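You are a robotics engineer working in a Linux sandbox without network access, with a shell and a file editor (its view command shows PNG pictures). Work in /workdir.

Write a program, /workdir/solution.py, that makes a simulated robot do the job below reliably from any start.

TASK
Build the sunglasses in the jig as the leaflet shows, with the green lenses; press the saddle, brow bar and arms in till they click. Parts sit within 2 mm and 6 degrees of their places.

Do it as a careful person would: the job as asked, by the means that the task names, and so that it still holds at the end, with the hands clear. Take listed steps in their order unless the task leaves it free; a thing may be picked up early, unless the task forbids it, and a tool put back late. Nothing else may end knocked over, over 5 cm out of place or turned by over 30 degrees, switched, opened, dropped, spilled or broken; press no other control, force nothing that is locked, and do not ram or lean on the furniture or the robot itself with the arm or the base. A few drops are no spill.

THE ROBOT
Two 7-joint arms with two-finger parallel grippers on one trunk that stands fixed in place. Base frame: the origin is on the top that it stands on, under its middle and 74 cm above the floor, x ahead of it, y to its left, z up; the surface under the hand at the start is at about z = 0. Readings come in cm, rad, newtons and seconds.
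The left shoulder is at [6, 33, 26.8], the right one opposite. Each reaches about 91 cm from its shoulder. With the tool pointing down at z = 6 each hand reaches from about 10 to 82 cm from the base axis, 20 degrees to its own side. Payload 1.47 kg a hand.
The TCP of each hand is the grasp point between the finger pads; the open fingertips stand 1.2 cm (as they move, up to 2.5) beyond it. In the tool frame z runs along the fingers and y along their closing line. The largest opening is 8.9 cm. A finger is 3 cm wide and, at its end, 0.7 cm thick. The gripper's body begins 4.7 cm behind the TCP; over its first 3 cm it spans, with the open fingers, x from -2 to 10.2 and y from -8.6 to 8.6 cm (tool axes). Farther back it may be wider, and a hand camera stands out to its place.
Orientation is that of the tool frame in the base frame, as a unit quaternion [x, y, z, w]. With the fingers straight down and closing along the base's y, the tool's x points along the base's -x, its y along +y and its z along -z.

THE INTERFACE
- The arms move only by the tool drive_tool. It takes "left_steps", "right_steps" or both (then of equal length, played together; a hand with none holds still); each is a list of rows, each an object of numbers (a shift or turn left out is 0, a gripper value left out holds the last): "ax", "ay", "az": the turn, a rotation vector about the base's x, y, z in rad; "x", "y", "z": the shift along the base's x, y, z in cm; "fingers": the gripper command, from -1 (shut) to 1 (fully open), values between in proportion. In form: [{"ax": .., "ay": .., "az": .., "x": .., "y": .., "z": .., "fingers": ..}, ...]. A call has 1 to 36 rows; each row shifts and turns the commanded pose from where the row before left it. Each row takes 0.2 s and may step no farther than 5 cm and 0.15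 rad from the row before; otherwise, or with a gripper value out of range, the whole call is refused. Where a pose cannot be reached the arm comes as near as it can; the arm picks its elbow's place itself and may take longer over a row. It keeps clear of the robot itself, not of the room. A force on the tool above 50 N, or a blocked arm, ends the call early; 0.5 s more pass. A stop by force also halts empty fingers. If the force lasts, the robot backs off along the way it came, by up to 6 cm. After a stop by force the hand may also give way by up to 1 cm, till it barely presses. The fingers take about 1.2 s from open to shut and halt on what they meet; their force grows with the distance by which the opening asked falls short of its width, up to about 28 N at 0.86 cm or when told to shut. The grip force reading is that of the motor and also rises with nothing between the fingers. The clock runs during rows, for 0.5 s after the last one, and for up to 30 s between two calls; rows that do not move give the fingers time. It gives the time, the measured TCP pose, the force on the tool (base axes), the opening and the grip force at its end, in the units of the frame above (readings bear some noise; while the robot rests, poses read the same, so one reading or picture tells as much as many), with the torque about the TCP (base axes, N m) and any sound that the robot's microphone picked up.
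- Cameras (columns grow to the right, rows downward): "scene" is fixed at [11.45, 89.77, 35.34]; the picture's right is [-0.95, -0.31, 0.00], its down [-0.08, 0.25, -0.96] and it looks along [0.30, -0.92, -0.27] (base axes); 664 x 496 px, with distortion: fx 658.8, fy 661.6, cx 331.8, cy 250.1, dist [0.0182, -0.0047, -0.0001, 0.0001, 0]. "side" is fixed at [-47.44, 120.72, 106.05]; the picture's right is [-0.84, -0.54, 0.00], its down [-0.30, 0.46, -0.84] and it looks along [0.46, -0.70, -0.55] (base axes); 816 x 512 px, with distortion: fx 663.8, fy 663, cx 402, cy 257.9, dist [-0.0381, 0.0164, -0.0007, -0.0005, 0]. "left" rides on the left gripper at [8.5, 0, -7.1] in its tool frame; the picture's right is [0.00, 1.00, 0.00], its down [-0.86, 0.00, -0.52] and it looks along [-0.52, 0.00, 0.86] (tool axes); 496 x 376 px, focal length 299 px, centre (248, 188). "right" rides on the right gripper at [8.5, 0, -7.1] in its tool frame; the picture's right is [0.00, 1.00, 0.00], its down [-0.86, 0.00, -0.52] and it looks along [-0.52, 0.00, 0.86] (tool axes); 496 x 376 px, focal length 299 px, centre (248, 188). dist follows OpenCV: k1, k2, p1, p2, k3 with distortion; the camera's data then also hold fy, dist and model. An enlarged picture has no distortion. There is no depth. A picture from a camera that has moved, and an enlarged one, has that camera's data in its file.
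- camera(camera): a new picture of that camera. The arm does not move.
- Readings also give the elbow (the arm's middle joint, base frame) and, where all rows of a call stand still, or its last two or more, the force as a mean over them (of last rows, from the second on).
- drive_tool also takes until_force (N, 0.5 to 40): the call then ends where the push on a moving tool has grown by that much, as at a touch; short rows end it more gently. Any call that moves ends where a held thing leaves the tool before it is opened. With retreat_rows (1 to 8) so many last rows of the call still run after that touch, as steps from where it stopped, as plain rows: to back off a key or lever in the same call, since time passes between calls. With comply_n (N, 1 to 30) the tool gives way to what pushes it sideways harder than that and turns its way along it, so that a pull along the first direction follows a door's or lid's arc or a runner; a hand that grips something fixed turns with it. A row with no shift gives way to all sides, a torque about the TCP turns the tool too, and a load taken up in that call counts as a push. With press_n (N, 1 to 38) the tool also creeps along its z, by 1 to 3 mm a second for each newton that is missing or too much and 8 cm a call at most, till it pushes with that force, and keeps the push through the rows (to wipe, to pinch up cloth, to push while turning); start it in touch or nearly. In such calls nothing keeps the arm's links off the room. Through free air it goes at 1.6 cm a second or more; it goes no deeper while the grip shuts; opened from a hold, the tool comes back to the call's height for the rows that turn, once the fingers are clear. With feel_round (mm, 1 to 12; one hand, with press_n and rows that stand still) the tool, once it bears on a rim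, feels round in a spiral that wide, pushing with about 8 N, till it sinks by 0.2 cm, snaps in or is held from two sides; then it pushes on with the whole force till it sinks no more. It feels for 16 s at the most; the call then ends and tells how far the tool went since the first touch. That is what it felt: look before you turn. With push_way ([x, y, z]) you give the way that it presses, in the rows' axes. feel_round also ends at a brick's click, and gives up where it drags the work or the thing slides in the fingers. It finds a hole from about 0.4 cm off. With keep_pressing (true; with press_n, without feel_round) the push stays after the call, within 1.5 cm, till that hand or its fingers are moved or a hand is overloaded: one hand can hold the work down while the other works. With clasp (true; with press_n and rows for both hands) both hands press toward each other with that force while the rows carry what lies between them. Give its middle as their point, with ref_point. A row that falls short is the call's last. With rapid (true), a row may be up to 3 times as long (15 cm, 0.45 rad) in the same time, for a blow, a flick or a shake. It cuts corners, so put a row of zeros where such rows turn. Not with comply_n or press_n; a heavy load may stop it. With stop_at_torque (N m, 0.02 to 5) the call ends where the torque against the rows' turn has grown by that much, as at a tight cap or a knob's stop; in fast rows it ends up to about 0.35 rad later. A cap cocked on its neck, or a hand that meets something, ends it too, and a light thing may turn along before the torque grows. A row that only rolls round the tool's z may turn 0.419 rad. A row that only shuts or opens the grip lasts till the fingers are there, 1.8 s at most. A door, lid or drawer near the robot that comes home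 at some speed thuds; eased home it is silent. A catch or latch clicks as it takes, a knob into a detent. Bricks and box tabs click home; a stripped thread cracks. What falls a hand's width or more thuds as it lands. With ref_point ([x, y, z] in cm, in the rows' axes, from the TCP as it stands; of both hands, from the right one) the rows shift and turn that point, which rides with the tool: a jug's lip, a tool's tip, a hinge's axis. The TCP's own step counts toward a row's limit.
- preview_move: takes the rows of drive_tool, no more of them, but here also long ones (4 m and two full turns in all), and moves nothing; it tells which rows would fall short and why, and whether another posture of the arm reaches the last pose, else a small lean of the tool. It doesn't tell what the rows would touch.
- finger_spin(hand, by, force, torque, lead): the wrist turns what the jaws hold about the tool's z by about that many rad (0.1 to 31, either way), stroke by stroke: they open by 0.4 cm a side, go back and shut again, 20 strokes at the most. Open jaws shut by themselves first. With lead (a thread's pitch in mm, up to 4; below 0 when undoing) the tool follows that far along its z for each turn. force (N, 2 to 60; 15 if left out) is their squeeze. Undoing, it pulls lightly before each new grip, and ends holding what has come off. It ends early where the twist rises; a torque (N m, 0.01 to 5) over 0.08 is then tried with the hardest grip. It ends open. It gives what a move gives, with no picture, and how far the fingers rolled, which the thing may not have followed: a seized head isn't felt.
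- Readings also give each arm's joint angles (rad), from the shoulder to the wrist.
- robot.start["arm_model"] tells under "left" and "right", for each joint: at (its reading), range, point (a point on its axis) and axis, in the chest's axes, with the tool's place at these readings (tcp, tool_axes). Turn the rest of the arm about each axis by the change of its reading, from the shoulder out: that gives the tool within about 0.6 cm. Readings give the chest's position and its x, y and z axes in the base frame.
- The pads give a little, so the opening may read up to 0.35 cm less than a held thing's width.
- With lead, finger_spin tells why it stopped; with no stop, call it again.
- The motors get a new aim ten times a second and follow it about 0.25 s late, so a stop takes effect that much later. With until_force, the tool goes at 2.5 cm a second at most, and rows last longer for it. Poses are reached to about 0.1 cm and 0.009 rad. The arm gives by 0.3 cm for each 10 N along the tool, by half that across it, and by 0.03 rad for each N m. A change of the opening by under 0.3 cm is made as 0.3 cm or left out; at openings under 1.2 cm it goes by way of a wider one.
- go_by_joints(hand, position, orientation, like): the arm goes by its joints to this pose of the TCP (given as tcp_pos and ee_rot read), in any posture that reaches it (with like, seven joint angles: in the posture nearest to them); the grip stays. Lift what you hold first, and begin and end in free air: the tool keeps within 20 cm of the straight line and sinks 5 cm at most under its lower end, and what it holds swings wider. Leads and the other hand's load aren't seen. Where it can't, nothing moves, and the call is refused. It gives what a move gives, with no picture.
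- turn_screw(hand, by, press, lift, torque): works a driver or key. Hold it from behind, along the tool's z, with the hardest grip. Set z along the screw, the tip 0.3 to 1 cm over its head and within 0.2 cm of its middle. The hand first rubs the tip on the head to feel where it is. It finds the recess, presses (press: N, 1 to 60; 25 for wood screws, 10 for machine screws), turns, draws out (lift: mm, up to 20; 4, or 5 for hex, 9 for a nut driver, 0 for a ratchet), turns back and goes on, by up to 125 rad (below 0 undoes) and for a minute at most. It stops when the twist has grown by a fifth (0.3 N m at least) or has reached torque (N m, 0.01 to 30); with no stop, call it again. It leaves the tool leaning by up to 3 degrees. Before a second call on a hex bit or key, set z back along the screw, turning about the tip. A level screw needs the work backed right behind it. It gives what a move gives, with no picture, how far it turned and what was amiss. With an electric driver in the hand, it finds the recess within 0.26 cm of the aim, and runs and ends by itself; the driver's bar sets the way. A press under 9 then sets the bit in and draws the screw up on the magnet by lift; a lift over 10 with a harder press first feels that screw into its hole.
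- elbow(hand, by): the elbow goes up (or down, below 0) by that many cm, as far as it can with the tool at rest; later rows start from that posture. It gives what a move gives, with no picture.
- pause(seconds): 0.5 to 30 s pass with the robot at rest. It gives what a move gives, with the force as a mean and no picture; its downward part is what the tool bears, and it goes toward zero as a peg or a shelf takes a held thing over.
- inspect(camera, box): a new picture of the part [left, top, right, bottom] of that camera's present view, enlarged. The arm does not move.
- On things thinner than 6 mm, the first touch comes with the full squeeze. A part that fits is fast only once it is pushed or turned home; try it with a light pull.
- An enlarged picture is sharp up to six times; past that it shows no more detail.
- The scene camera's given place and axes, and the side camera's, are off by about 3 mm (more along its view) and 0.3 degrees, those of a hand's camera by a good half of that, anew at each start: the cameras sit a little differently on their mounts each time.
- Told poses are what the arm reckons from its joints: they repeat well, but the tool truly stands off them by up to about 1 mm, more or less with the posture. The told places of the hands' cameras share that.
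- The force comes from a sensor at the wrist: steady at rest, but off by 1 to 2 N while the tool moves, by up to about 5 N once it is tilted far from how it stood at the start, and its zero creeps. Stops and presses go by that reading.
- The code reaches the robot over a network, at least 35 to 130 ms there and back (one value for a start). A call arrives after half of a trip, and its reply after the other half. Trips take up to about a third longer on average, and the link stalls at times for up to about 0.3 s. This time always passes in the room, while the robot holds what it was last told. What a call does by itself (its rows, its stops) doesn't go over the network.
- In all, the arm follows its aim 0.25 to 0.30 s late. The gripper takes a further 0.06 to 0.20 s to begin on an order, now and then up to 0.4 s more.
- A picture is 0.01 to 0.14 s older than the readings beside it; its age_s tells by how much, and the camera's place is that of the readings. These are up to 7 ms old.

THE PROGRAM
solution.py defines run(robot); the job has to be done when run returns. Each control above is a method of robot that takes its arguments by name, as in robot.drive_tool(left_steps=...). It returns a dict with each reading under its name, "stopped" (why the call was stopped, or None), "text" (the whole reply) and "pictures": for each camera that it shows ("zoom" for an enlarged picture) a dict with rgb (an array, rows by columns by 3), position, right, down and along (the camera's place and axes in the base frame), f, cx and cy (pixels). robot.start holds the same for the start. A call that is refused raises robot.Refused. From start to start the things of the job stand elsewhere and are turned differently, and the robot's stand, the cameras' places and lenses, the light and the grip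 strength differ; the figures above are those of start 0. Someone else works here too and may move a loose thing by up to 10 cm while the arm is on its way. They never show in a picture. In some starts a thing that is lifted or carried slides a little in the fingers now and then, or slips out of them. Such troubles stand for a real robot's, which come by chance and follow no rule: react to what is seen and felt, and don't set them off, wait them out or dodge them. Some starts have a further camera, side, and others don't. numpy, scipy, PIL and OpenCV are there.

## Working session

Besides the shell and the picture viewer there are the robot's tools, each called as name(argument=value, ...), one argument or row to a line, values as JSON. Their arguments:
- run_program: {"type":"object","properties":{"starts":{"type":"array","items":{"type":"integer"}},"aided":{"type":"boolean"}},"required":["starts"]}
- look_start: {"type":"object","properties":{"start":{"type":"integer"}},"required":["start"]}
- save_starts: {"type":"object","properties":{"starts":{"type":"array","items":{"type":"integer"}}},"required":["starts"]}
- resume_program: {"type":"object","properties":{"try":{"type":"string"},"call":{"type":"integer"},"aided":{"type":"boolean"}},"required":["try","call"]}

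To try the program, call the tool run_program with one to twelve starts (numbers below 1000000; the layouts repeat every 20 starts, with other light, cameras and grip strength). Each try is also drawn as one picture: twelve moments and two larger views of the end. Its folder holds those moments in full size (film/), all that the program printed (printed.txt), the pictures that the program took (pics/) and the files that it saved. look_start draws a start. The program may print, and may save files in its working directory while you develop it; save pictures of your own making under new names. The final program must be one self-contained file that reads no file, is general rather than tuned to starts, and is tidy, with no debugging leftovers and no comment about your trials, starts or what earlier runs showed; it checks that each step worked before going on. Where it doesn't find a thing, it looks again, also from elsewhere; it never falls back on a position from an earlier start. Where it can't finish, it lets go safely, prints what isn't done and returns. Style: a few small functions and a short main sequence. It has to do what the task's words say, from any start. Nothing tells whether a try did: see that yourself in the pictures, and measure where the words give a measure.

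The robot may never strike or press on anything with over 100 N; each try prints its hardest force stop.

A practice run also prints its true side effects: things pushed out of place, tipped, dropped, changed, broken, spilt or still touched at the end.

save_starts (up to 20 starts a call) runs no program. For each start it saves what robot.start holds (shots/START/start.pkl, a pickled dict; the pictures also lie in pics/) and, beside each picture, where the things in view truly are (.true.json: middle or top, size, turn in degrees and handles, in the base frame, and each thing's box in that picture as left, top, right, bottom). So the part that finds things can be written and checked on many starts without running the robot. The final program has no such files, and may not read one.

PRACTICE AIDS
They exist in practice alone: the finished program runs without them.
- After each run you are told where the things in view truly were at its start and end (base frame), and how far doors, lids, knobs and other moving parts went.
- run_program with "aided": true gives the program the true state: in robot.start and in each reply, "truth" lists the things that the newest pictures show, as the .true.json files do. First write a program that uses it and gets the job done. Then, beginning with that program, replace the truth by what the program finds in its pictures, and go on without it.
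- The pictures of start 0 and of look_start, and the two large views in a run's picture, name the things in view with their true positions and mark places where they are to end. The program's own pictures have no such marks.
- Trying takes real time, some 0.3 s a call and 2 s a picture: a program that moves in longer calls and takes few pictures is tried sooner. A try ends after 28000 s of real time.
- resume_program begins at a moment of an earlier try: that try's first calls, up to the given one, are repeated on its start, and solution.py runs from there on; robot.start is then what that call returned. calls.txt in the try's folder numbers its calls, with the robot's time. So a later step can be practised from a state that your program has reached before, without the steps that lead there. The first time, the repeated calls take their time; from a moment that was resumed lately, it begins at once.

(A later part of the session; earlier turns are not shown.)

```bash
cd /workdir && ls -la . src && wc -l src/*.py && cat src/a_geometry.py src/b_parts.py
```

```text
.:
total 136
drwxr-xr-x  9 agent agent 4096 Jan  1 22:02 .
drwxr-xr-x 22 root  root  4096 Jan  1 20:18 ..
drwxr-xr-x  2 agent agent 4096 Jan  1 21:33 __pycache__
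-rw-r--r--  1 agent agent 1671 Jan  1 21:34 collect.py
-rw-r--r--  1 agent agent 2769 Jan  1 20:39 dev.py
-rw-r--r--  1 agent agent 1338 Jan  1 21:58 ds.py
-rw-r--r--  1 agent agent 1612 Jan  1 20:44 meas.py
-rw-r--r--  1 agent agent  749 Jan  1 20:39 mont.py
drwxr-xr-x  2 agent agent 4096 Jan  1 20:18 pics
drwxr-xr-x 42 agent agent 4096 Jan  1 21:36 runs
drwxr-xr-x 22 agent agent 4096 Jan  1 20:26 shots
-rw-r--r--  1 agent agent  540 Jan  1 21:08 show.py
-rw-r--r--  1 agent agent  699 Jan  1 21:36 solution.py
drwxr-xr-x  2 agent agent 4096 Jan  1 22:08 src
drwxr-xr-x  3 agent agent 4096 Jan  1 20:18 start0
-rw-r--r--  1 agent agent  886 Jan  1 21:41 t_arm.py
-rw-r--r--  1 agent agent  389 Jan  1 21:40 t_arm2.py
-rw-r--r--  1 agent agent 1343 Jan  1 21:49 t_board.py
-rw-r--r--  1 agent agent  637 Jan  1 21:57 t_col.py
-rw-r--r--  1 agent agent 1424 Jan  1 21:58 t_find.py
-rw-r--r--  1 agent agent 3417 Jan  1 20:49 t_frame.py
-rw-r--r--  1 agent agent 2598 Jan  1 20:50 t_hand.py
-rw-r--r--  1 agent agent 1207 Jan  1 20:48 t_jig.py
-rw-r--r--  1 agent agent 1438 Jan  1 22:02 t_jig2.py
-rw-r--r--  1 agent agent 1351 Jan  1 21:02 t_lens.py
-rw-r--r--  1 agent agent  433 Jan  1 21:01 t_lens2.py
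-rw-r--r--  1 agent agent  710 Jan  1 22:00 t_mount.py
-rw-r--r--  1 agent agent 1639 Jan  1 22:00 t_mount2.py
-rw-r--r--  1 agent agent 1521 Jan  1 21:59 t_sil.py
-rw-r--r--  1 agent agent  239 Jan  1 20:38 tr.py
drwxr-xr-x  2 agent agent 4096 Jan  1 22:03 v
-rw-r--r--  1 agent agent 3634 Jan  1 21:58 vis.py
-rw-r--r--  1 agent agent 4062 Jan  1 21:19 xp.py

src:
total 72
drwxr-xr-x 2 agent agent 4096 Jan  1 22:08 .
drwxr-xr-x 9 agent agent 4096 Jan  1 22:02 ..
-rw-r--r-- 1 agent agent 7667 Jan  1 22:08 a_geometry.py
-rw-r--r-- 1 agent agent 5690 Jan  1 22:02 b_parts.py
-rw-r--r-- 1 agent agent 7954 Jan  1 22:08 c_fit.py
-rw-r--r-- 1 agent agent 4051 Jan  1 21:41 d_arm.py
-rw-r--r-- 1 agent agent 4491 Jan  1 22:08 e_hand.py
-rw-r--r-- 1 agent agent 7561 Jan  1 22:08 f_route.py
-rw-r--r-- 1 agent agent 6707 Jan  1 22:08 g_find.py
-rw-r--r-- 1 agent agent 8659 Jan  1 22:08 h_grasp.py
  187 src/a_geometry.py
  103 src/b_parts.py
  157 src/c_fit.py
   69 src/d_arm.py
  106 src/e_hand.py
  173 src/f_route.py
  114 src/g_find.py
  165 src/h_grasp.py
 1074 total
import collections
import functools
import itertools

import cv2
import numpy as np
from scipy.spatial.transform import Rotation


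# ---------------------------------------------------------------- poses (4 x 4, cm)

def shift(x=0.0, y=0.0, z=0.0):
    T = np.eye(4)
    T[:3, 3] = x, y, z
    return T


def turn(axis, degrees):
    T = np.eye(4)
    T[:3, :3] = Rotation.from_euler(axis, degrees, degrees=True).as_matrix()
    return T


def from_twist(v):
    """The pose (or poses) with that shift and rotation vector."""
    v = np.asarray(v, float)
    T = np.tile(np.eye(4), (*v.shape[:-1], 1, 1))
    T[..., :3, 3], T[..., :3, :3] = v[..., :3], Rotation.from_rotvec(v[..., 3:]).as_matrix()
    return T


def to_twist(T):
    return np.r_[T[:3, 3], Rotation.from_matrix(T[:3, :3]).as_rotvec()]


def inv(T):
    out = np.eye(4)
    out[:3, :3] = T[:3, :3].T
    out[:3, 3] = -T[:3, :3].T @ T[:3, 3]
    return out


def apply(T, points):
    moved = np.asarray(points, float) @ np.swapaxes(T[..., :3, :3], -1, -2)
    return moved + (T[:3, 3] if T.ndim == 2 else T[:, None, :3, 3])


def grid(*axes):
    return np.stack(np.meshgrid(*axes, indexing="ij"), -1).reshape(-1, len(axes))


def ramp(x, low, high):
    return np.clip((x - low) / (high - low), 0, 1)


def spread(points, count):
    """That many of the points, far apart from each other."""
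    chosen, far = [], np.full(len(points), np.inf)
    for _ in range(min(count, len(points))):
        chosen.append(points[far.argmax()])
        far = np.minimum(far, np.linalg.norm(points - chosen[-1], axis=1))
    return np.array(chosen)


def unit(v):
    return v / (np.linalg.norm(v, axis=-1, keepdims=True) + 1e-12)


def cross2(a, b):
    return a[..., 0] * b[..., 1] - a[..., 1] * b[..., 0]


# ---------------------------------------------------------------- solids

class Prism:
    """An outline in the x-z plane, drawn out from y0 to y1, with bevelled edges."""

    def __init__(self, outline, y0, y1, bevel=0.0):
        a = np.array(outline, float)
        self.a = a if cross2(a, np.roll(a, -1, 0)).sum() > 0 else a[::-1]
        self.d = np.roll(self.a, -1, 0) - self.a
        self.y0, self.y1, self.bevel = min(y0, y1), max(y0, y1), bevel
        self.low = np.insert(a.min(0), 1, self.y0)
        self.high = np.insert(a.max(0), 1, self.y1)
        self.corners = np.r_[np.insert(a, 1, y0, 1), np.insert(a, 1, y1, 1)]

    def covers(self, q):
        """Which of the x-z points lie within the outline."""
        r = q[:, None] - self.a
        spans = (r[..., 1] < 0) != (r[..., 1] < self.d[:, 1])
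        return (spans & ((cross2(self.d, r) > 0) == (self.d[:, 1] > 0))).sum(1) % 2 == 1

    def distance(self, p):
        """The points' distances from the surface, below zero within it."""
        q = p[:, ::2]
        r = q[:, None] - self.a
        t = np.clip((r * self.d).sum(2) / (self.d ** 2).sum(1), 0, 1)
        flat = np.linalg.norm(r - t[..., None] * self.d, axis=2).min(1) * np.where(self.covers(q), -1, 1)
        deep = np.maximum(self.y0 - p[:, 1], p[:, 1] - self.y1)
        return np.hypot(np.maximum(flat, 0), np.maximum(deep, 0)) + np.minimum(np.maximum(flat, deep), 0)

    def hides(self, p, eye):
        """Which of the points the prism hides from the eye."""
        ray = eye - p + 1e-9
        t0, t1 = (self.low - p) / ray, (self.high - p) / ray
        enter = np.maximum(np.minimum(t0, t1).max(1), 0)
        leave = np.minimum(np.maximum(t0, t1).min(1), 1)
        hit = enter < leave
        if hit.any():
            q = (p + (enter[:, None] + 1e-6) * ray)[hit, ::2]
            way = ((leave - enter)[:, None] * ray)[hit, None, ::2]
            r = self.a - q[:, None]
            det = cross2(way, self.d) + 1e-12
            s, t = cross2(r, self.d) / det, cross2(r, way) / det
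            hit[hit] = self.covers(q) | ((s > 0) & (s < 1) & (t >= 0) & (t <= 1)).any(1)
        return hit

    def edges(self):
        """Each convex edge: its two ends and the normals of the faces that meet in it."""
        normals = unit(np.c_[self.d[:, 1], 0 * self.d[:, 0], -self.d[:, 0]])
        for i, ((x, z), (dx, dz)) in enumerate(zip(self.a, self.d)):
            for y, side in (self.y0, -1), (self.y1, 1):
                yield (x, y, z), (x + dx, y, z + dz), normals[i], (0, side, 0)
            if cross2(self.d[i - 1], self.d[i]) > 0:
                yield (x, self.y0, z), (x, self.y1, z), normals[i - 1], normals[i]


def box(x0, x1, y0, y1, z0, z1, bevel=0.0):
    return Prism([(x0, z0), (x1, z0), (x1, z1), (x0, z1)], y0, y1, bevel)


def mirrored(half):
    return half + [(-x, z) for x, z in half[::-1] if x]


class Shape:
    """A solid made of prisms, with points along its edges and along the lines drawn on it."""

    def __init__(self, prisms, spacing, lines=()):
        self.prisms = prisms
        rows = [(*edge, prism.bevel) for prism in prisms for edge in prism.edges()]
        rows += [(a, b, normal, normal, 0.0) for a, b, normal in lines]
        samples = []
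        for a, b, n1, n2, bevel in rows:
            a, way = np.array(a, float), np.subtract(b, a)
            count = max(1, round(np.linalg.norm(way) / spacing))
            samples += [np.r_[a + way * (k + 0.5) / count, unit(way), n1, n2, bevel] for k in range(count)]
        s = np.array(samples)
        p, n1, n2 = s[:, :3], s[:, 6:9], s[:, 9:12]
        drawn = (n1 * n2).sum(1) > 0.99999
        bare = (self.distance(p + 0.02 * n1 - 0.012 * n2) > 0) & (self.distance(p + 0.02 * n2 - 0.012 * n1) > 0)
        s, self.drawn = s[bare | drawn], drawn[bare | drawn]
        self.points, self.tangents, self.n1, self.n2, self.bevel = s[:, :3], s[:, 3:6], s[:, 6:9], s[:, 9:12], s[:, 12]
        self.low, self.high = self.points.min(0), self.points.max(0)
        self.middle = (self.low + self.high) / 2
        self.radius = np.linalg.norm(self.points - self.middle, axis=1).max()
        self.sweep = np.array([np.linalg.norm(np.delete(self.points - self.middle, i, 1), axis=1).max() for i in range(3)])
        ways = grid(*[(-1, 0, 1)] * 3) / (self.high - self.low)
        self.hull = self.points[np.unique((self.points @ ways.T).argmax(0))]

    def distance(self, p):
        return np.min([prism.distance(p) for prism in self.prisms], axis=0)

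    def gap(self, p, limit):
        """The least distance of the points from the solid, up to the limit."""
        for prism in self.prisms:
            near = ((p > prism.low - abs(limit)) & (p < prism.high + abs(limit))).all(1)
            limit = prism.distance(p[near]).min(initial=limit)
        return limit

    def hides(self, p, eye):
        return np.any([prism.hides(p, eye) for prism in self.prisms], axis=0)

    def outline(self, eye):
        """The edge points that face the eye: places, tangents, outward directions, and which are contours."""
        sight = unit(eye - self.points)
        f1, f2 = (sight * self.n1).sum(1), (sight * self.n2).sum(1)
        contour = (f1 > 0) != (f2 > 0)
        sharp = (self.n1 * self.n2).sum(1) < 0.6
        crease = (np.minimum(f1, f2) > 0.15) & (self.drawn | sharp)
        out = unit(np.cross(self.tangents, sight))
        out *= np.sign((out * (self.n1 + self.n2)).sum(1) + 1e-9)[:, None]
        first = (out * self.n1).sum(1) < (out * self.n2).sum(1)
        inset = np.where(contour[:, None], np.where(first[:, None], self.n1, self.n2), (self.n1 + self.n2) / 2)
        points = self.points - (self.bevel * sharp)[:, None] * inset
        use = (contour | crease) & (np.abs((sight * self.tangents).sum(1)) < 0.95)
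        return points[use], self.points[use] + 0.015 * (self.n1 + self.n2)[use], self.tangents[use], out[use], contour[use]


# ---------------------------------------------------------------- the things of the job
# In the jig, a thing's x runs to the robot's right, its y away from the robot and its z up.

def socket(x0, x1, y0, y1, z):
    corners = [(x0, y0, z), (x1, y0, z), (x1, y1, z), (x0, y1, z)]
    return [(corners[i - 1], corners[i], (0, 0, 1)) for i in range(4)]


def jig_shape():
    prisms = [box(-10, 10, -8.48, 8.48, 0.2, 1.3)]
    for s in 1, -1:
        prisms += [box(s * 6.6, s * 8.03, -7, -3.95, 1.3, 4.52), box(s * 7.34, s * 8.03, -7, -3.95, 4.52, 4.84),
                   box(s * 6.6, s * 7.34, -7, -6.39, 4.52, 4.84), box(s * 6.6, s * 7.34, -4.56, -3.95, 4.52, 4.84),
                   box(s * 2.2, s * 4.6, -7, -6.39, 1.3, 2.32), box(s * 2.2, s * 4.6, -5.61, -5, 1.3, 2.32),
                   box(s * 6.1, s * 7.6, 1.6, 2.4, 1.3, 5.8, 0.03)]
    return Shape(prisms, 0.3)


def board_shape(holders):
    return Shape([box(-12.5, 12.5, -12.5, 12.5, 0, 1.2)] + [box(*sides, 1.2, top) for *sides, top in holders], 0.3)


def front_shape():
    notch = [(0, 3.41), (0.49, 3.41), (0.49, 3.8)]
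    opening = [(1.15, 3.8), (1.17, 3.2), (1.26, 2.55), (1.49, 1.91), (1.72, 1.32), (1.92, 1.0), (2.31, 0.79), (2.9, 0.64),
               (3.6, 0.61), (4.41, 0.67), (5.04, 0.93), (5.32, 1.29), (5.52, 1.99), (5.69, 2.7), (5.7, 3.8)]
    groove = [(0.92, 3.8), (0.94, 3.17), (1.04, 2.49), (1.5, 1.2), (1.77, 0.82), (2.23, 0.57), (2.87, 0.41), (3.6, 0.38),
              (4.47, 0.45), (5.18, 0.75), (5.53, 1.19), (5.92, 2.67), (5.93, 3.8)]
    outside = [(7.3, 3.8), (7.3, 2.7), (6.42, 2.7), (6.27, 2.51), (5.87, 1.06), (5.67, 0.67), (5.29, 0.35), (4.6, 0.08),
               (3.6, 0), (2.5, 0.07), (1.84, 0.32), (1.39, 0.65), (1.09, 1.27), (0.66, 2.52), (0.52, 2.7), (0, 2.7)]
    face = mirrored(notch + opening + outside)
    prisms = [Prism(face, -0.345, -0.13, 0.03), Prism(face, 0.13, 0.345, 0.03), Prism(mirrored(notch + groove + outside), -0.13, 0.13)]
    lines = socket(-0.23, 0.23, -0.13, 0.13, 3.41)
    for s in 1, -1:
        prisms.append(box(s * 6.4, s * 7.3, 0.345, 1.4, 2.72, 3.79, 0.03))
        lines += socket(s * 6.57, s * 7.03, -0.13, 0.13, 3.8) + socket(s * 6.67, s * 7.03, 0.6, 1.15, 3.79)
    return Shape(prisms, 0.15, lines)


def lens_shape():
    """Its nose side, which is cut away more, lies toward -x."""
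    outline = [(-2.32, 3.79), (-2.48, 3.63), (-2.47, 2.95), (-2.34, 2.0), (-1.77, 0.57), (-1.56, 0.37), (-0.91, 0.07), (-0.56, 0),
               (0.69, 0), (1.0, 0.04), (1.79, 0.36), (1.97, 0.58), (2.1, 0.85), (2.43, 2.05), (2.48, 2.35), (2.48, 3.63), (2.32, 3.79)]
    return Shape([Prism(outline, -0.11, 0.11, 0.04)], 0.12)


def saddle_shape():
    body = [(0.45, 0.385), (0.54, -0.5), (1.29, -2.0), (1.2, -2.3), (0.955, -2.235), (0.25, -0.895), (0, -0.79)]
    return Shape([Prism(mirrored(body), 0.39, 0.91, 0.03), box(-0.45, 0.45, -0.34, 0.39, 0, 0.385, 0.03),
                  box(-0.2, 0.2, -0.11, 0.11, -0.44, 0)], 0.08)


def brow_shape():
    half = [(0, 0.82), (1.6, 1.01), (3.4, 1.16), (4.7, 1.16), (6.2, 1.1), (7.3, 0.99), (7.3, 0)]
    pegs = [box(s * 6.6, s * 7.0, -0.11, 0.11, -0.65, 0) for s in (1, -1)]
    return Shape([Prism(mirrored(half), -0.35, 0.35, 0.03)] + pegs, 0.12)


def temple_shape():
    """Its own x runs from the peg to the ear piece."""
    side = [(-0.45, 0), (2.48, 0), (4.99, 0.27), (8.9, 0.27), (10.38, -0.17), (12.69, -1.85), (13.25, -1.5), (13.12, -1.29),
            (10.86, 0.31), (9.07, 0.82), (-0.45, 0.97)]
    return Shape([Prism(side, -0.22, 0.22, 0.04), box(-0.25, 0.25, -0.155, 0.155, -0.62, 0)], 0.12)


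def finger_reach(width):
    """How far the fingertips stand beyond the TCP at this opening."""
    return np.sqrt(5.47 ** 2 - (width / 2 - 0.935) ** 2) - 3.03


def finger_prisms(width):
    tip, prisms = finger_reach(width), []
    for s in 1, -1:
        for half, end, corner, inner, outer in (1.5, tip - 0.1, 0.3, 0, 0.1), (1.6, tip, 0.35, 0.1, 0.65), (0.85, tip - 0.8, 0.6, 0.65, 1.32):
            rounded = [(half, tip - 3.9), (half, end - corner), (half - 0.3 * corner, end - 0.3 * corner), (half - corner, end)]
            prisms.append(Prism(mirrored(rounded), s * (width / 2 + inner), s * (width / 2 + outer)))
    return prisms


def palm_prisms(width):
    """The hand behind the fingers: knuckles and body, without the camera."""
    root, y = finger_reach(width) - 3.9, width / 2
    knuckles = [box(-1.45, 1.45, s * (y + 0.1), s * (y + 1.8), -5, root) for s in (1, -1)]
    links = [box(-0.8, 0.8, s * y, s * (5 + 0.8 * y), -10.5, root - 1.6) for s in (1, -1)]
    return knuckles + links + [Prism([(-2.1, -4.7), (2.6, -4.7), (3.8, -15), (-3.8, -15)], -5.3, 5.3), box(-6, -3.5, -1.7, 1.7, -12.5, -8)]


@functools.lru_cache
def hand_shape(width, camera=True):
    bracket = Prism([(3.5, -13), (11, -10.5), (11, -6.3), (7, -6.3), (3.5, -11.5)], -1.8, 1.8)
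    return Shape(finger_prisms(width) + palm_prisms(width) + [bracket] * camera, 0.3)


LEAFLET = Shape([Prism([(0, 0), (19.3, 0), (19.3, 26.5)], -21, 21)], 1.0)
CAMERA = shift(8.53, -0.07, -7.07) @ turn("y", -31.23) @ turn("z", 90)
DOWN = turn("y", 180)
JIG, FRONT, LENS, SADDLE, BROW, TEMPLE = jig_shape(), front_shape(), lens_shape(), saddle_shape(), brow_shape(), temple_shape()
LEFT_BOARD = board_shape([(-0.7, 0.7, 8.1, 8.8, 4.1)] + [(s * 3.8, s * 5.2, -0.5, 1.4, 3.0) for s in (1, -1)]
                         + [(s * 2.4, s * 4.45, y, y + 0.6, 2.1) for s in (1, -1) for y in (-8.55, -7.15)])
RIGHT_BOARD = board_shape([(-11.1, -5.3, y - 0.7, y + 0.7, 2.3) for y in (-8.85, -3.05, 2.75, 8.55)]
                          + [(x - 0.85, x + 0.85, y, y + 1, top) for x in (2, 8.2) for y, top in ((-5.4, 4.1), (1.2, 4.2))])
```

```bash
cd /workdir && cat src/c_fit.py src/d_arm.py
```

```text
# ---------------------------------------------------------------- fitting shapes to pictures

class Body:
    """A pose, with the shape that stands there and how far (cm, rad) a fit may take it from the first guess."""

    def __init__(self, shape, T, give=None):
        self.shape, self.T, self.guess = shape, T, T
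        self.give = None if give is None else np.array(give, float)


class View:
    """A picture with its camera, corrected by the mount's error and by the arm's own."""

    def __init__(self, picture, mount, hands=()):
        self.rgb, self.f, self.hands = picture["rgb"], picture["f"], hands
        self.centre = np.array([picture["cx"], picture["cy"]]) - 0.5
        self.told = shift(*picture["position"])
        axes = np.array([picture["right"], picture["down"], picture["along"]]).T
        self.told[:3, :3] = Rotation.from_matrix(axes).as_matrix()
        self.mount, self.slop = mount, Body(None, np.eye(4), [0.05] * 3 + [0.002] * 3)
        self.tones = cv2.GaussianBlur(np.sqrt(self.rgb.astype(np.float32) + 8), (0, 0), 0.8)

    @property
    def T(self):
        return self.told @ self.mount.T @ self.slop.T

    def project(self, points):
        q = apply(inv(self.T), points)
        return q[..., :2] / np.maximum(q[..., 2:], 0.1) * self.f + self.centre

    def inside(self, uv, margin=3):
        return (uv >= margin).all(-1) & (uv < np.array(self.rgb.shape[1::-1]) - margin).all(-1)

    def rays(self, uv):
        return unit(np.c_[(np.atleast_2d(uv) - self.centre) / self.f, np.ones(np.size(uv) // 2)]) @ self.T[:3, :3].T

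    def on_level(self, uv, z):
        """Where the pixels' rays come to that height."""
        rays, eye = self.rays(uv), self.T[:3, 3]
        return eye + rays * (z - eye[2]) / np.minimum(rays[:, 2:], -1e-3)

    def scale(self, point):
        """Pixels per cm at the point."""
        return self.f / np.linalg.norm(point - self.T[:3, 3])

    def covered(self, bodies, grow=3):
        """The pixels that the bodies may take up."""
        mask = np.zeros(self.rgb.shape[:2], np.uint8)
        for body in bodies:
            for prism in body.shape.prisms:
                corners = apply(body.T, prism.corners)
                if apply(inv(self.T), corners)[:, 2].min() > 0.5:
                    cv2.fillConvexPoly(mask, cv2.convexHull(self.project(corners).astype(np.int32)), 1)
        return cv2.dilate(mask, np.ones((2 * grow + 1,) * 2, np.uint8)) > 0

    def colours(self):
        """For each colour of the job, how well each pixel matches it, from 0 to 1."""
        r, g, b = np.log(cv2.GaussianBlur(self.rgb.astype(np.float32), (0, 0), 1) + 6).transpose(2, 0, 1)
        red, green = r - g, 2 * g - r - b
        return {"orange": ramp(red - 0.12 * np.maximum(5 - g, 0), 0.26, 0.38),
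                "green": ramp(green, 0.38, 0.54) * ramp(red, 0.16, 0.06),
                "black": ramp(np.maximum(r, g), 4.7, 4.3) * ramp(green, 0.3, 0.18) * ramp(red, 0.35, 0.22) * ramp(red, -0.05, 0.01),
                "mat": ramp(green, 0.08, 0.15) * ramp(red, 0.06, 0.0)}

    def lookup(self, image, points):
        """The image's values where the points (two axes of them) show, and 0 outside the picture."""
        uv = self.project(points)
        return sample(image.astype(np.float32), uv) * self.inside(uv, 0)


def sample(image, uv):
    return cv2.remap(image, uv.astype(np.float32), None, cv2.INTER_LINEAR, borderMode=cv2.BORDER_REPLICATE)


def hidden(points, eye, bodies):
    """Which of the points the bodies hide from the eye."""
    out = np.zeros(len(points), bool)
    for body in bodies:
        out |= body.shape.hides(apply(inv(body.T), points), apply(inv(body.T), eye))
    return out


class Sighting:
    """The visible edge points of a body in a view, with the picture's edge strength across each."""

    def __init__(self, view, body, scene, reach):
        self.view, self.body = view, body
        eye = view.T[:3, 3]
        points, probes, tangents, out, contour = body.shape.outline(apply(inv(body.T), eye))
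        seen = view.inside(view.project(apply(body.T, points)))
        seen[seen] = ~hidden(apply(body.T, probes[seen]), eye, (*scene, *view.hands))
        self.points, self.contour = points[seen], contour[seen]
        if len(self.points) == 0:
            return
        self.uv = view.project(apply(body.T, self.points))
        along = unit(view.project(apply(body.T, self.points + 0.01 * tangents[seen])) - self.uv)
        self.normal = along[:, ::-1] * [1, -1]
        outward = view.project(apply(body.T, self.points + 0.01 * out[seen])) - self.uv
        self.normal *= np.sign((self.normal * outward).sum(1) + 1e-12)[:, None]
        self.scale = view.scale(apply(body.T, self.points.mean(0)))
        span = int(2.5 * reach * self.scale) + 5
        self.steps = np.arange(-span, span + 1.0)
        line = self.uv[:, None] + self.steps[:, None] * self.normal[:, None]
        side = min(2.0, 0.03 * self.scale) * along[:, None]
        tones = sum(sample(view.tones, line + k * side) for k in (-1, 0, 1)) / 3
        slope = np.linalg.norm(np.gradient(tones, axis=1), axis=2)
        peak = slope >= 0.7 * cv2.dilate(slope, np.ones((1, 7), np.uint8))
        self.strength = np.where(peak, slope ** 2 / (slope + 0.4), 0) * np.clip(slope / 0.12 - 0.5, 0, 1)

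    def pull(self, reach):
        """How far (pixels) each point lies from the picture's edge, how much that counts, and its gradient in space."""
        camera = apply(inv(self.view.T) @ self.body.T, self.points)
        now = ((camera[:, :2] / camera[:, 2:] * self.view.f + self.view.centre - self.uv) * self.normal).sum(1)
        width = max(reach * self.scale, 1.0)
        off = self.steps - now[:, None]
        votes = self.strength * np.exp(-0.5 * (off / width) ** 2)
        total = votes.sum(1) + 1e-9
        weight = total / (total + 0.15) * np.where(self.contour, 1.0, 0.5)
        slope = np.c_[self.normal, -(self.normal * camera[:, :2]).sum(1) / camera[:, 2]] * self.view.f / camera[:, 2:]
        return (votes * off).sum(1) / total, weight, slope, camera


def fit(views, bodies, blockers=(), reaches=(0.2, 0.1, 0.05, 0.025), cameras=()):
    """Move the bodies and camera corrections that have some give till the edges lie on those in the pictures."""
    free = [b for b in (*bodies, *cameras) if b.give is not None]
    column = {id(b): slice(6 * i, 6 * i + 6) for i, b in enumerate(free)}
    for reach in reaches:
        sightings = [Sighting(v, b, (*bodies, *blockers), reach) for v in views for b in bodies]
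        sightings = [s for s in sightings if len(s.points)]
        for _ in range(6):
            H = np.diag(np.concatenate([b.give ** -2.0 for b in free]))
            g = -H @ np.concatenate([to_twist(inv(b.guess) @ b.T) for b in free])
            for s in sightings:
                gap, weight, slope, camera = s.pull(reach)
                local = slope @ (inv(s.view.T) @ s.body.T)[:3, :3]
                J = np.zeros((len(gap), len(g)))
                if id(s.body) in column:
                    J[:, column[id(s.body)]] = np.c_[local, np.cross(s.points, local)]
                for correction in s.view.mount, s.view.slop:
                    if id(correction) in column:
                        J[:, column[id(correction)]] = -np.c_[slope, np.cross(camera, slope)]
                weight = weight / (2.0 + reach * s.scale) ** 2
                H += J.T @ (J * weight[:, None])
                g += J.T @ (gap * weight)
            step = np.linalg.solve(H, g)
            for b in free:
                b.T = b.T @ from_twist(step[column[id(b)]])
    return sightings


def support(sightings, body):
    """The share of the body's contour that lies on edges in the pictures, in the view where it is least."""
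    shares = [s.pull(0.02)[1][s.contour] for s in sightings if s.body is body]
    return min([share.mean() for share in shares if len(share) > 15], default=0.0)


# ---------------------------------------------------------------- the arm's joints

class Chain:
    """The arm's kinematics, for many postures at once."""

    def __init__(self, model, chest):
        self.at, self.range = np.array(model["at"]), np.array(model["range"])
        self.points, self.axes = np.array(model["point"]) + chest, unit(np.array(model["axis"]))
        self.tool = shift(*(model["tcp"] + chest))
        self.tool[:3, :3] = Rotation.from_matrix(np.array(model["tool_axes"]).T).as_matrix()
        self.skew = np.cross(np.eye(3), self.axes[:, None])

    def forward(self, q):
        """Tool poses, and a point on each joint's axis with that axis."""
        q = np.atleast_2d(q) - self.at
        R, p = np.tile(np.eye(3), (len(q), 1, 1)), np.zeros((len(q), 3))
        points, axes = [], []
        for angle, point, axis, K in zip(q.T[..., None, None], self.points, self.axes, self.skew):
            points.append(R @ point + p)
            axes.append(R @ axis)
            R = R @ (np.eye(3) + np.sin(angle) * K + (1 - np.cos(angle)) * K @ K)
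            p = points[-1] - R @ point
        T = np.tile(np.eye(4), (len(q), 1, 1))
        T[:, :3, :3], T[:, :3, 3] = R, p
        return T @ self.tool, np.stack(points, 1), np.stack(axes, 1)

    def solve(self, goal, q, rounds=25):
        """The postures nearest to q that reach the goal, and which of them are good."""
        q = np.array(np.atleast_2d(q), float)
        for _ in range(rounds):
            T, points, axes = self.forward(q)
            error = np.c_[(goal[:3, 3] - T[:, :3, 3]) / 30,
                          Rotation.from_matrix(goal[:3, :3] @ T[:, :3, :3].transpose(0, 2, 1)).as_rotvec()]
            if np.abs(error).max() < 1e-3:
                break
            J = np.concatenate([np.cross(axes, T[:, None, :3, 3] - points) / 30, axes], 2)
            step = (J @ np.linalg.solve(J.transpose(0, 2, 1) @ J + 0.002 * np.eye(6), error[..., None]))[..., 0]
            q += step / np.maximum(1, np.abs(step).max(1, keepdims=True) / 0.6)
        q = (q - self.range.mean(1) + np.pi) % (2 * np.pi) + self.range.mean(1) - np.pi
        return q, (np.abs(error).max(1) < 3e-3) & (self.slack(q) > 0.08)

    def slack(self, q):
        return np.minimum(q - self.range[:, 0], self.range[:, 1] - q).min(1)

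    def postures(self, goal):
        """A spread of elbow-up postures that reach the goal."""
        wrist = goal[:3, 3] - 25 * goal[:3, 2] - self.points[0]
        heading = np.arctan2(wrist[1], wrist[0]) * self.axes[0, 2]
        seeds = np.array([[heading - swing, lean, swing, 2.2, roll, 1.0, 0]
                          for swing in (-1.2, -0.6, 0, 0.6, 1.2) for lean in (-0.7, 0.3) for roll in (-1.2, 0, 1.2)])
        T, _, axes = self.forward(seeds)
        seeds[:, 6] = np.arctan2((np.cross(T[:, :3, 0], goal[:3, 0]) * axes[:, 6]).sum(1), T[:, :3, 0] @ goal[:3, 0])
        q, good = self.solve(goal, seeds)
        return q[good]

    def spheres(self, q):
        """Tool poses, and balls round the links from the upper arm to the flange: centres and radii."""
        T, points, axes = self.forward(q)
        shoulder, upper, elbow, wrist, flange = (points[:, i] for i in (1, 2, 3, 4, 6))
        bend = wrist + axes[:, 4] * ((elbow - wrist) * axes[:, 4]).sum(1, keepdims=True)
        outward = -self.axes[0, 2] * axes
        balls = [(shoulder - 7 * outward[:, 1], 6.5), (0.65 * shoulder + 0.35 * upper - 5 * outward[:, 1], 6),
                 (0.35 * shoulder + 0.65 * upper, 5.5), (0.5 * upper + 0.5 * elbow, 7), (elbow + 7.5 * outward[:, 3], 5.5),
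                 (0.85 * bend + 0.15 * wrist + 5 * outward[:, 3], 5.5), (0.6 * bend + 0.4 * wrist, 5), (0.4 * bend + 0.6 * wrist, 5),
                 (0.2 * bend + 0.8 * wrist + 4 * outward[:, 5], 5), (wrist + 5.5 * outward[:, 5], 5), (wrist, 5.5),
                 (flange - 9 * T[:, :3, 2], 5.8), (flange - 3 * T[:, :3, 2], 5), (flange + 3 * T[:, :3, 2], 5.5)]
        return T, np.stack([centre for centre, _ in balls], 1), np.array([radius for _, radius in balls])
```

```bash
cd /workdir && cat src/e_hand.py src/f_route.py
```

```text
# ---------------------------------------------------------------- the hands

WIDE_OPEN = 8.87


class Trouble(Exception):
    """A step did not work out."""


class Hand:
    """One arm with its gripper and camera."""

    def __init__(self, cell, side):
        self.cell, self.side, self.sign = cell, side, 1 if side == "left" else -1
        self.chain = Chain(cell.now["arm_model"][side], np.array(cell.now["chest position"]))
        self.mount = Body(None, np.eye(4), [0.2] * 3 + [0.003] * 3)
        self.aim = self.T

    @property
    def T(self):
        T = shift(*self.cell.now[self.side + "_tcp_pos"])
        T[:3, :3] = Rotation.from_quat(self.cell.now[self.side + "_ee_rot"]).as_matrix()
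        return T

    @property
    def joints(self):
        return np.array(self.cell.now[self.side + "_joint angles"])

    @property
    def width(self):
        return self.cell.now[self.side + "_width"]

    @property
    def other(self):
        return self.cell.hands[self.side == "left"]

    @property
    def part(self):
        return next((part for part in self.cell.parts if part.base is self), None)

    def check_hold(self):
        part = self.part
        if part and self.width < 0.1:
            part.rest_on(None, part.T)
            raise Trouble(f"the {part.name} slipped out of the fingers")

    def drive(self, poses, width=None, **options):
        """One row to each pose; tells why the call stopped, if it did."""
        rows = []
        for T in poses:
            step = np.r_[T[:3, 3] - self.aim[:3, 3], to_twist(T @ inv(self.aim))[3:]]
            rows.append(dict(zip(("x", "y", "z", "ax", "ay", "az"), map(float, step))))
            if width is not None:
                rows[-1]["fingers"] = float(np.clip(2 * width / WIDE_OPEN - 1, -1, 1))
            self.aim = T
        stopped = self.cell.call("drive_tool", **{self.side + "_steps": rows}, **options)
        if stopped or "press_n" in options:
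            self.aim = self.T
        self.check_hold()
        return stopped

    def move(self, goal, step=2.0, **options):
        """Go straight to the goal, that many cm a row."""
        way, swing = goal[:3, 3] - self.aim[:3, 3], to_twist(goal @ inv(self.aim))[3:]
        count = int(np.clip(np.ceil(max(np.linalg.norm(way) / step, np.linalg.norm(swing) / 0.1)), 1, 36))
        shares = np.arange(1, count + 1)[:, None] / count
        poses = from_twist(shares * np.r_[0, 0, 0, swing]) @ self.aim
        poses[:, :3, 3] = self.aim[:3, 3] + shares * way
        return self.drive(poses, **options)

    def push(self, force, rows, **options):
        """Bear down where the tool stands."""
        self.drive([self.aim] * rows, press_n=force, push_way=[0, 0, -1], **options)

    def grip(self, width):
        self.drive([self.aim], width)

    def jump(self, goal, q):
        quaternion = Rotation.from_matrix(goal[:3, :3]).as_quat()
        stopped = self.cell.call("go_by_joints", hand=self.side, position=goal[:3, 3].tolist(),
                                 orientation=quaternion.tolist(), like=q.tolist())
        self.aim = self.T if stopped else goal
        self.check_hold()
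        if stopped:
            raise Trouble(f"the {self.side} arm was stopped on its way: {stopped}")

    def picture(self):
        return View(self.cell.robot.camera(camera=self.side)["pictures"][self.side], self.mount, self.cell.grippers())

    def zoom(self, points, margin):
        """An enlarged picture that takes in the points."""
        camera = apply(inv(self.T @ CAMERA @ self.mount.T), points)
        depth, size = np.maximum(camera[:, 2:], 5), np.array([248, 188])
        uv = np.clip(camera[:, :2] / depth * 299, -size, size)
        half = size * np.clip(((np.ptp(uv, axis=0) / 2 + margin * 299 / depth.min()) / size).max(), 1 / 6, 1)
        middle = size + np.clip((uv.min(0) + uv.max(0)) / 2, half - size, size - half)
        frame = [int(round(v)) for v in (*(middle - half), *(middle + half))]
        return View(self.cell.robot.inspect(camera=self.side, box=frame)["pictures"]["zoom"], self.mount, self.cell.grippers())


def viewpoint(target, distance, heading, pitch, lift=0):
    """The tool pose whose camera sees the target along this heading and pitch, lift degrees off its axis, away from the fingers."""
    eye = apply(shift(*target) @ turn("z", heading) @ turn("y", pitch), [-distance, 0, 0])
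    return shift(*eye) @ turn("z", heading) @ turn("y", pitch - lift - 58.77) @ DOWN @ shift(*-CAMERA[:3, 3])


# ---------------------------------------------------------------- getting about

TRAVEL_HEIGHT = 7.3


def hand_balls(width, load=None):
    """Balls (x, y, z, radius) round the hand, and round the points of its load, in the tool's axes."""
    y, tip = width / 2, finger_reach(width)
    balls = [(0, 0, -10, 5.8), (8.9, 0, -8.4, 2.8), (-4.5, 0, -10, 2.8)]
    for s in 1, -1:
        balls += [(0, s * (y + 0.3), tip - 1.4, 1.9), (0, s * (y + 1), tip - 4, 2), (0, s * (3 + 0.8 * y), -6, 2.8)]
    return np.array(balls + [(*p, 0.6) for p in (() if load is None else load)])


def present_balls(hand):
    return hand_balls(hand.width, hand.part and apply(hand.part.relative, hand.part.shape.hull))


def arm_balls(hand, q, balls):
    T, centres, radii = hand.chain.spheres(q)
    return np.concatenate([centres, apply(T, balls[:, :3])], 1), np.r_[radii, balls[:, 3]]


def above(T, balls):
    """The pose straight over T at which the hand is high enough to travel."""
    return shift(z=max(0, TRAVEL_HEIGHT + 0.4 - (apply(T, balls[:, :3])[:, 2] - balls[:, 3]).min())) @ T


def room_gap(hand, q, balls, neighbour, floor=TRAVEL_HEIGHT):
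    """For each posture, what is left (cm) beyond the needed distance from the room and from the rest of the robot."""
    cell = hand.cell
    centres, radii = arm_balls(hand, q, balls)
    x, y, z = centres.transpose(2, 0, 1)
    gaps = [y - radii - cell.right_wall - 2.5, cell.far_wall - x - radii - 2, 10 * (z - radii - floor),
            np.hypot(x, y) - radii - np.where(z < 22, 9, 6)]
    if cell.leaflet:
        gaps.append(LEAFLET.distance(apply(inv(cell.leaflet.T), centres.reshape(-1, 3))).reshape(x.shape) - radii - 1.5)
    for sx, sy, sz in hand.chain.points[0], hand.other.chain.points[0]:
        gaps.append((np.linalg.norm([x - sx, y - sy, np.maximum(z - sz - 3, 0)], axis=0) - radii - 7)[:, 6:])
    if neighbour:
        apart = np.linalg.norm(centres[:, :, None] - neighbour[0][0], axis=3) - radii[:, None] - neighbour[1]
        gaps.append((apart - np.where(np.maximum(radii[:, None], neighbour[1]) > 4, 2.0, 0.5)).min(2))
    return np.min([gap.min(1) for gap in gaps], axis=0)


def other_arm(hand):
    return arm_balls(hand.other, hand.other.joints, present_balls(hand.other))


def awkwardness(hand, q, gap):
    near_limits, straight_wrist = np.maximum(0.4 - hand.chain.slack(q), 0), np.maximum(0.45 - np.abs(q[:, 5]), 0)
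    return 0.3 * np.abs(q[:, 2]) + 4 * near_limits + 4 * straight_wrist + 0.25 * np.maximum(3 - gap, 0)


def choose_posture(hand, poses, balls, neighbour=None):
    """The best posture at the first pose from which straight moves reach the later ones: its cost and joints, or None."""
    q = later = hand.chain.postures(poses[0])
    if len(q) == 0:
        return None
    gap = room_gap(hand, q, balls, neighbour)
    cost = np.where(gap > 0, awkwardness(hand, q, gap), np.inf)
    for T in poses[1:]:
        before = later
        later, reached = hand.chain.solve(T, before)
        gap = room_gap(hand, later, balls, None, floor=-9)
        good = reached & (gap > 0) & (np.abs(later - before).max(1) < 0.9)
        cost = np.maximum(cost, np.where(good, awkwardness(hand, later, gap), np.inf))
    best = np.argmin(cost + 0.05 * np.abs(q - hand.joints).sum(1))
    return (cost[best], q[best]) if np.isfinite(cost[best]) else None


def cheapest(options, judge):
    """Options begin with a cost; judge adds to it and gives a result, or None. Returns the best total and result, or None."""
    best = None
    for cost, *option in sorted(options, key=lambda entry: entry[0]):
        if best and cost > best[0] - 0.2:
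            break
        verdict = judge(*option)
        if verdict and (best is None or cost + verdict[0] < best[0]):
            best = cost + verdict[0], verdict[1]
    return best


def routes(hand, goal):
    """Lists of postures that lead freely to the goal posture, short ones first."""
    start, rng, balls, neighbour = hand.joints, np.random.default_rng(0), present_balls(hand), other_arm(hand)

    def raised(q):
        return q + 0.7 * (np.array([q[0], -0.35, q[2], 2.05, 0, 1.4, q[6]]) - q)

    def is_free(a, b):
        s = np.linspace(0, 1, int(8 + 12 * np.abs(b - a).max()))[:, None]
        p = hand.chain.forward(a + s * (b - a))[0][:, :3, 3]
        if np.linalg.norm(p - (p[0] + s * (p[-1] - p[0])), axis=1).max() > 16 or p[:, 2].min() < min(p[0, 2], p[-1, 2]) - 3.5:
            return False
        gap = room_gap(hand, a + s * (b - a), balls, neighbour)
        return gap.min() > min(0, gap[0] - 0.3) and gap[-1] > -0.3

    options = [[], [raised((start + goal) / 2)], [raised(start)], [raised(goal)], [raised(start), raised(goal)]]
    for k in range(400):
        options.append([raised(start + s * (goal - start)) + rng.normal(0, 0.15 + k / 800, 7) for s in np.sort(rng.random(1 + k % 3))])
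    for stops in options:
        path = [start, *stops, goal]
        if all(hand.chain.slack(q[None])[0] > 0.1 for q in stops) and all(map(is_free, path, path[1:])):
            yield stops


def travel(hand, *poses, q=None):
    """Go through free air to the first pose, in a posture that keeps the arm clear there and at the later poses."""
    if q is None:
        choice = choose_posture(hand, poses, present_balls(hand), other_arm(hand))
        if choice is None:
            raise Trouble(f"the {hand.side} hand cannot reach a pose")
        q = choice[1]
    for attempt in range(4):
        stops = next(itertools.islice(routes(hand, q), attempt, None), None)
        if stops is None:
            break
        try:
            for stop in stops:
                hand.jump(hand.chain.forward(stop)[0][0], stop)
            return hand.jump(poses[0], q)
        except hand.cell.robot.Refused:
            continue
    raise Trouble(f"the {hand.side} arm found no way")


def rise(hand):
    """Go straight up to the height for travel."""
    goal = above(hand.aim, present_balls(hand))
    if goal[2, 3] > hand.aim[2, 3] + 0.3:
        hand.move(goal, 1.5)


def park(hand):
    """Go to the place high over the hand's own side, from where its camera sees that half of the table."""
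    rise(hand)
    goal = viewpoint([36, 21 * hand.sign, 0], 51, 0, 72)
    if np.abs(goal - hand.aim).max() > 0.05:
        travel(hand, goal)
    if not hand.part and hand.width < WIDE_OPEN - 0.5:
        hand.grip(WIDE_OPEN)


def park_both(cell):
    try:
        park(cell.hands[0])
    except Trouble:
        park(cell.hands[1])
    for hand in cell.hands:
        park(hand)


def go_and_face(hand, points, headings, pitch, distance, blockers=()):
    """Go where the hand's camera sees the points freely, as nearly as may be along one of the headings; returns the heading."""
    target, balls, neighbour, options = (points.min(0) + points.max(0)) / 2, present_balls(hand), other_arm(hand), []
    for heading in range(0, 360, 12):
        off = np.abs((heading - np.array(headings) + 180) % 360 - 180).min()
        for steeper in (0, 12, 25) if off < 80 else ():
            T = viewpoint(target, distance, heading, pitch + steeper, 6)
            options.append((off / 35 + steeper / 20, T, heading))

    def judge(T, heading):
        choice = choose_posture(hand, [T], balls, neighbour)
        return choice and (choice[0] + 4 * hidden(points, (T @ CAMERA)[:3, 3], blockers).mean(), (T, choice[1], heading))

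    best = cheapest(options, judge)
    if best is None:
        raise Trouble(f"the {hand.side} hand has no view of a place")
    travel(hand, best[1][0], q=best[1][1])
    return best[1][2]
```

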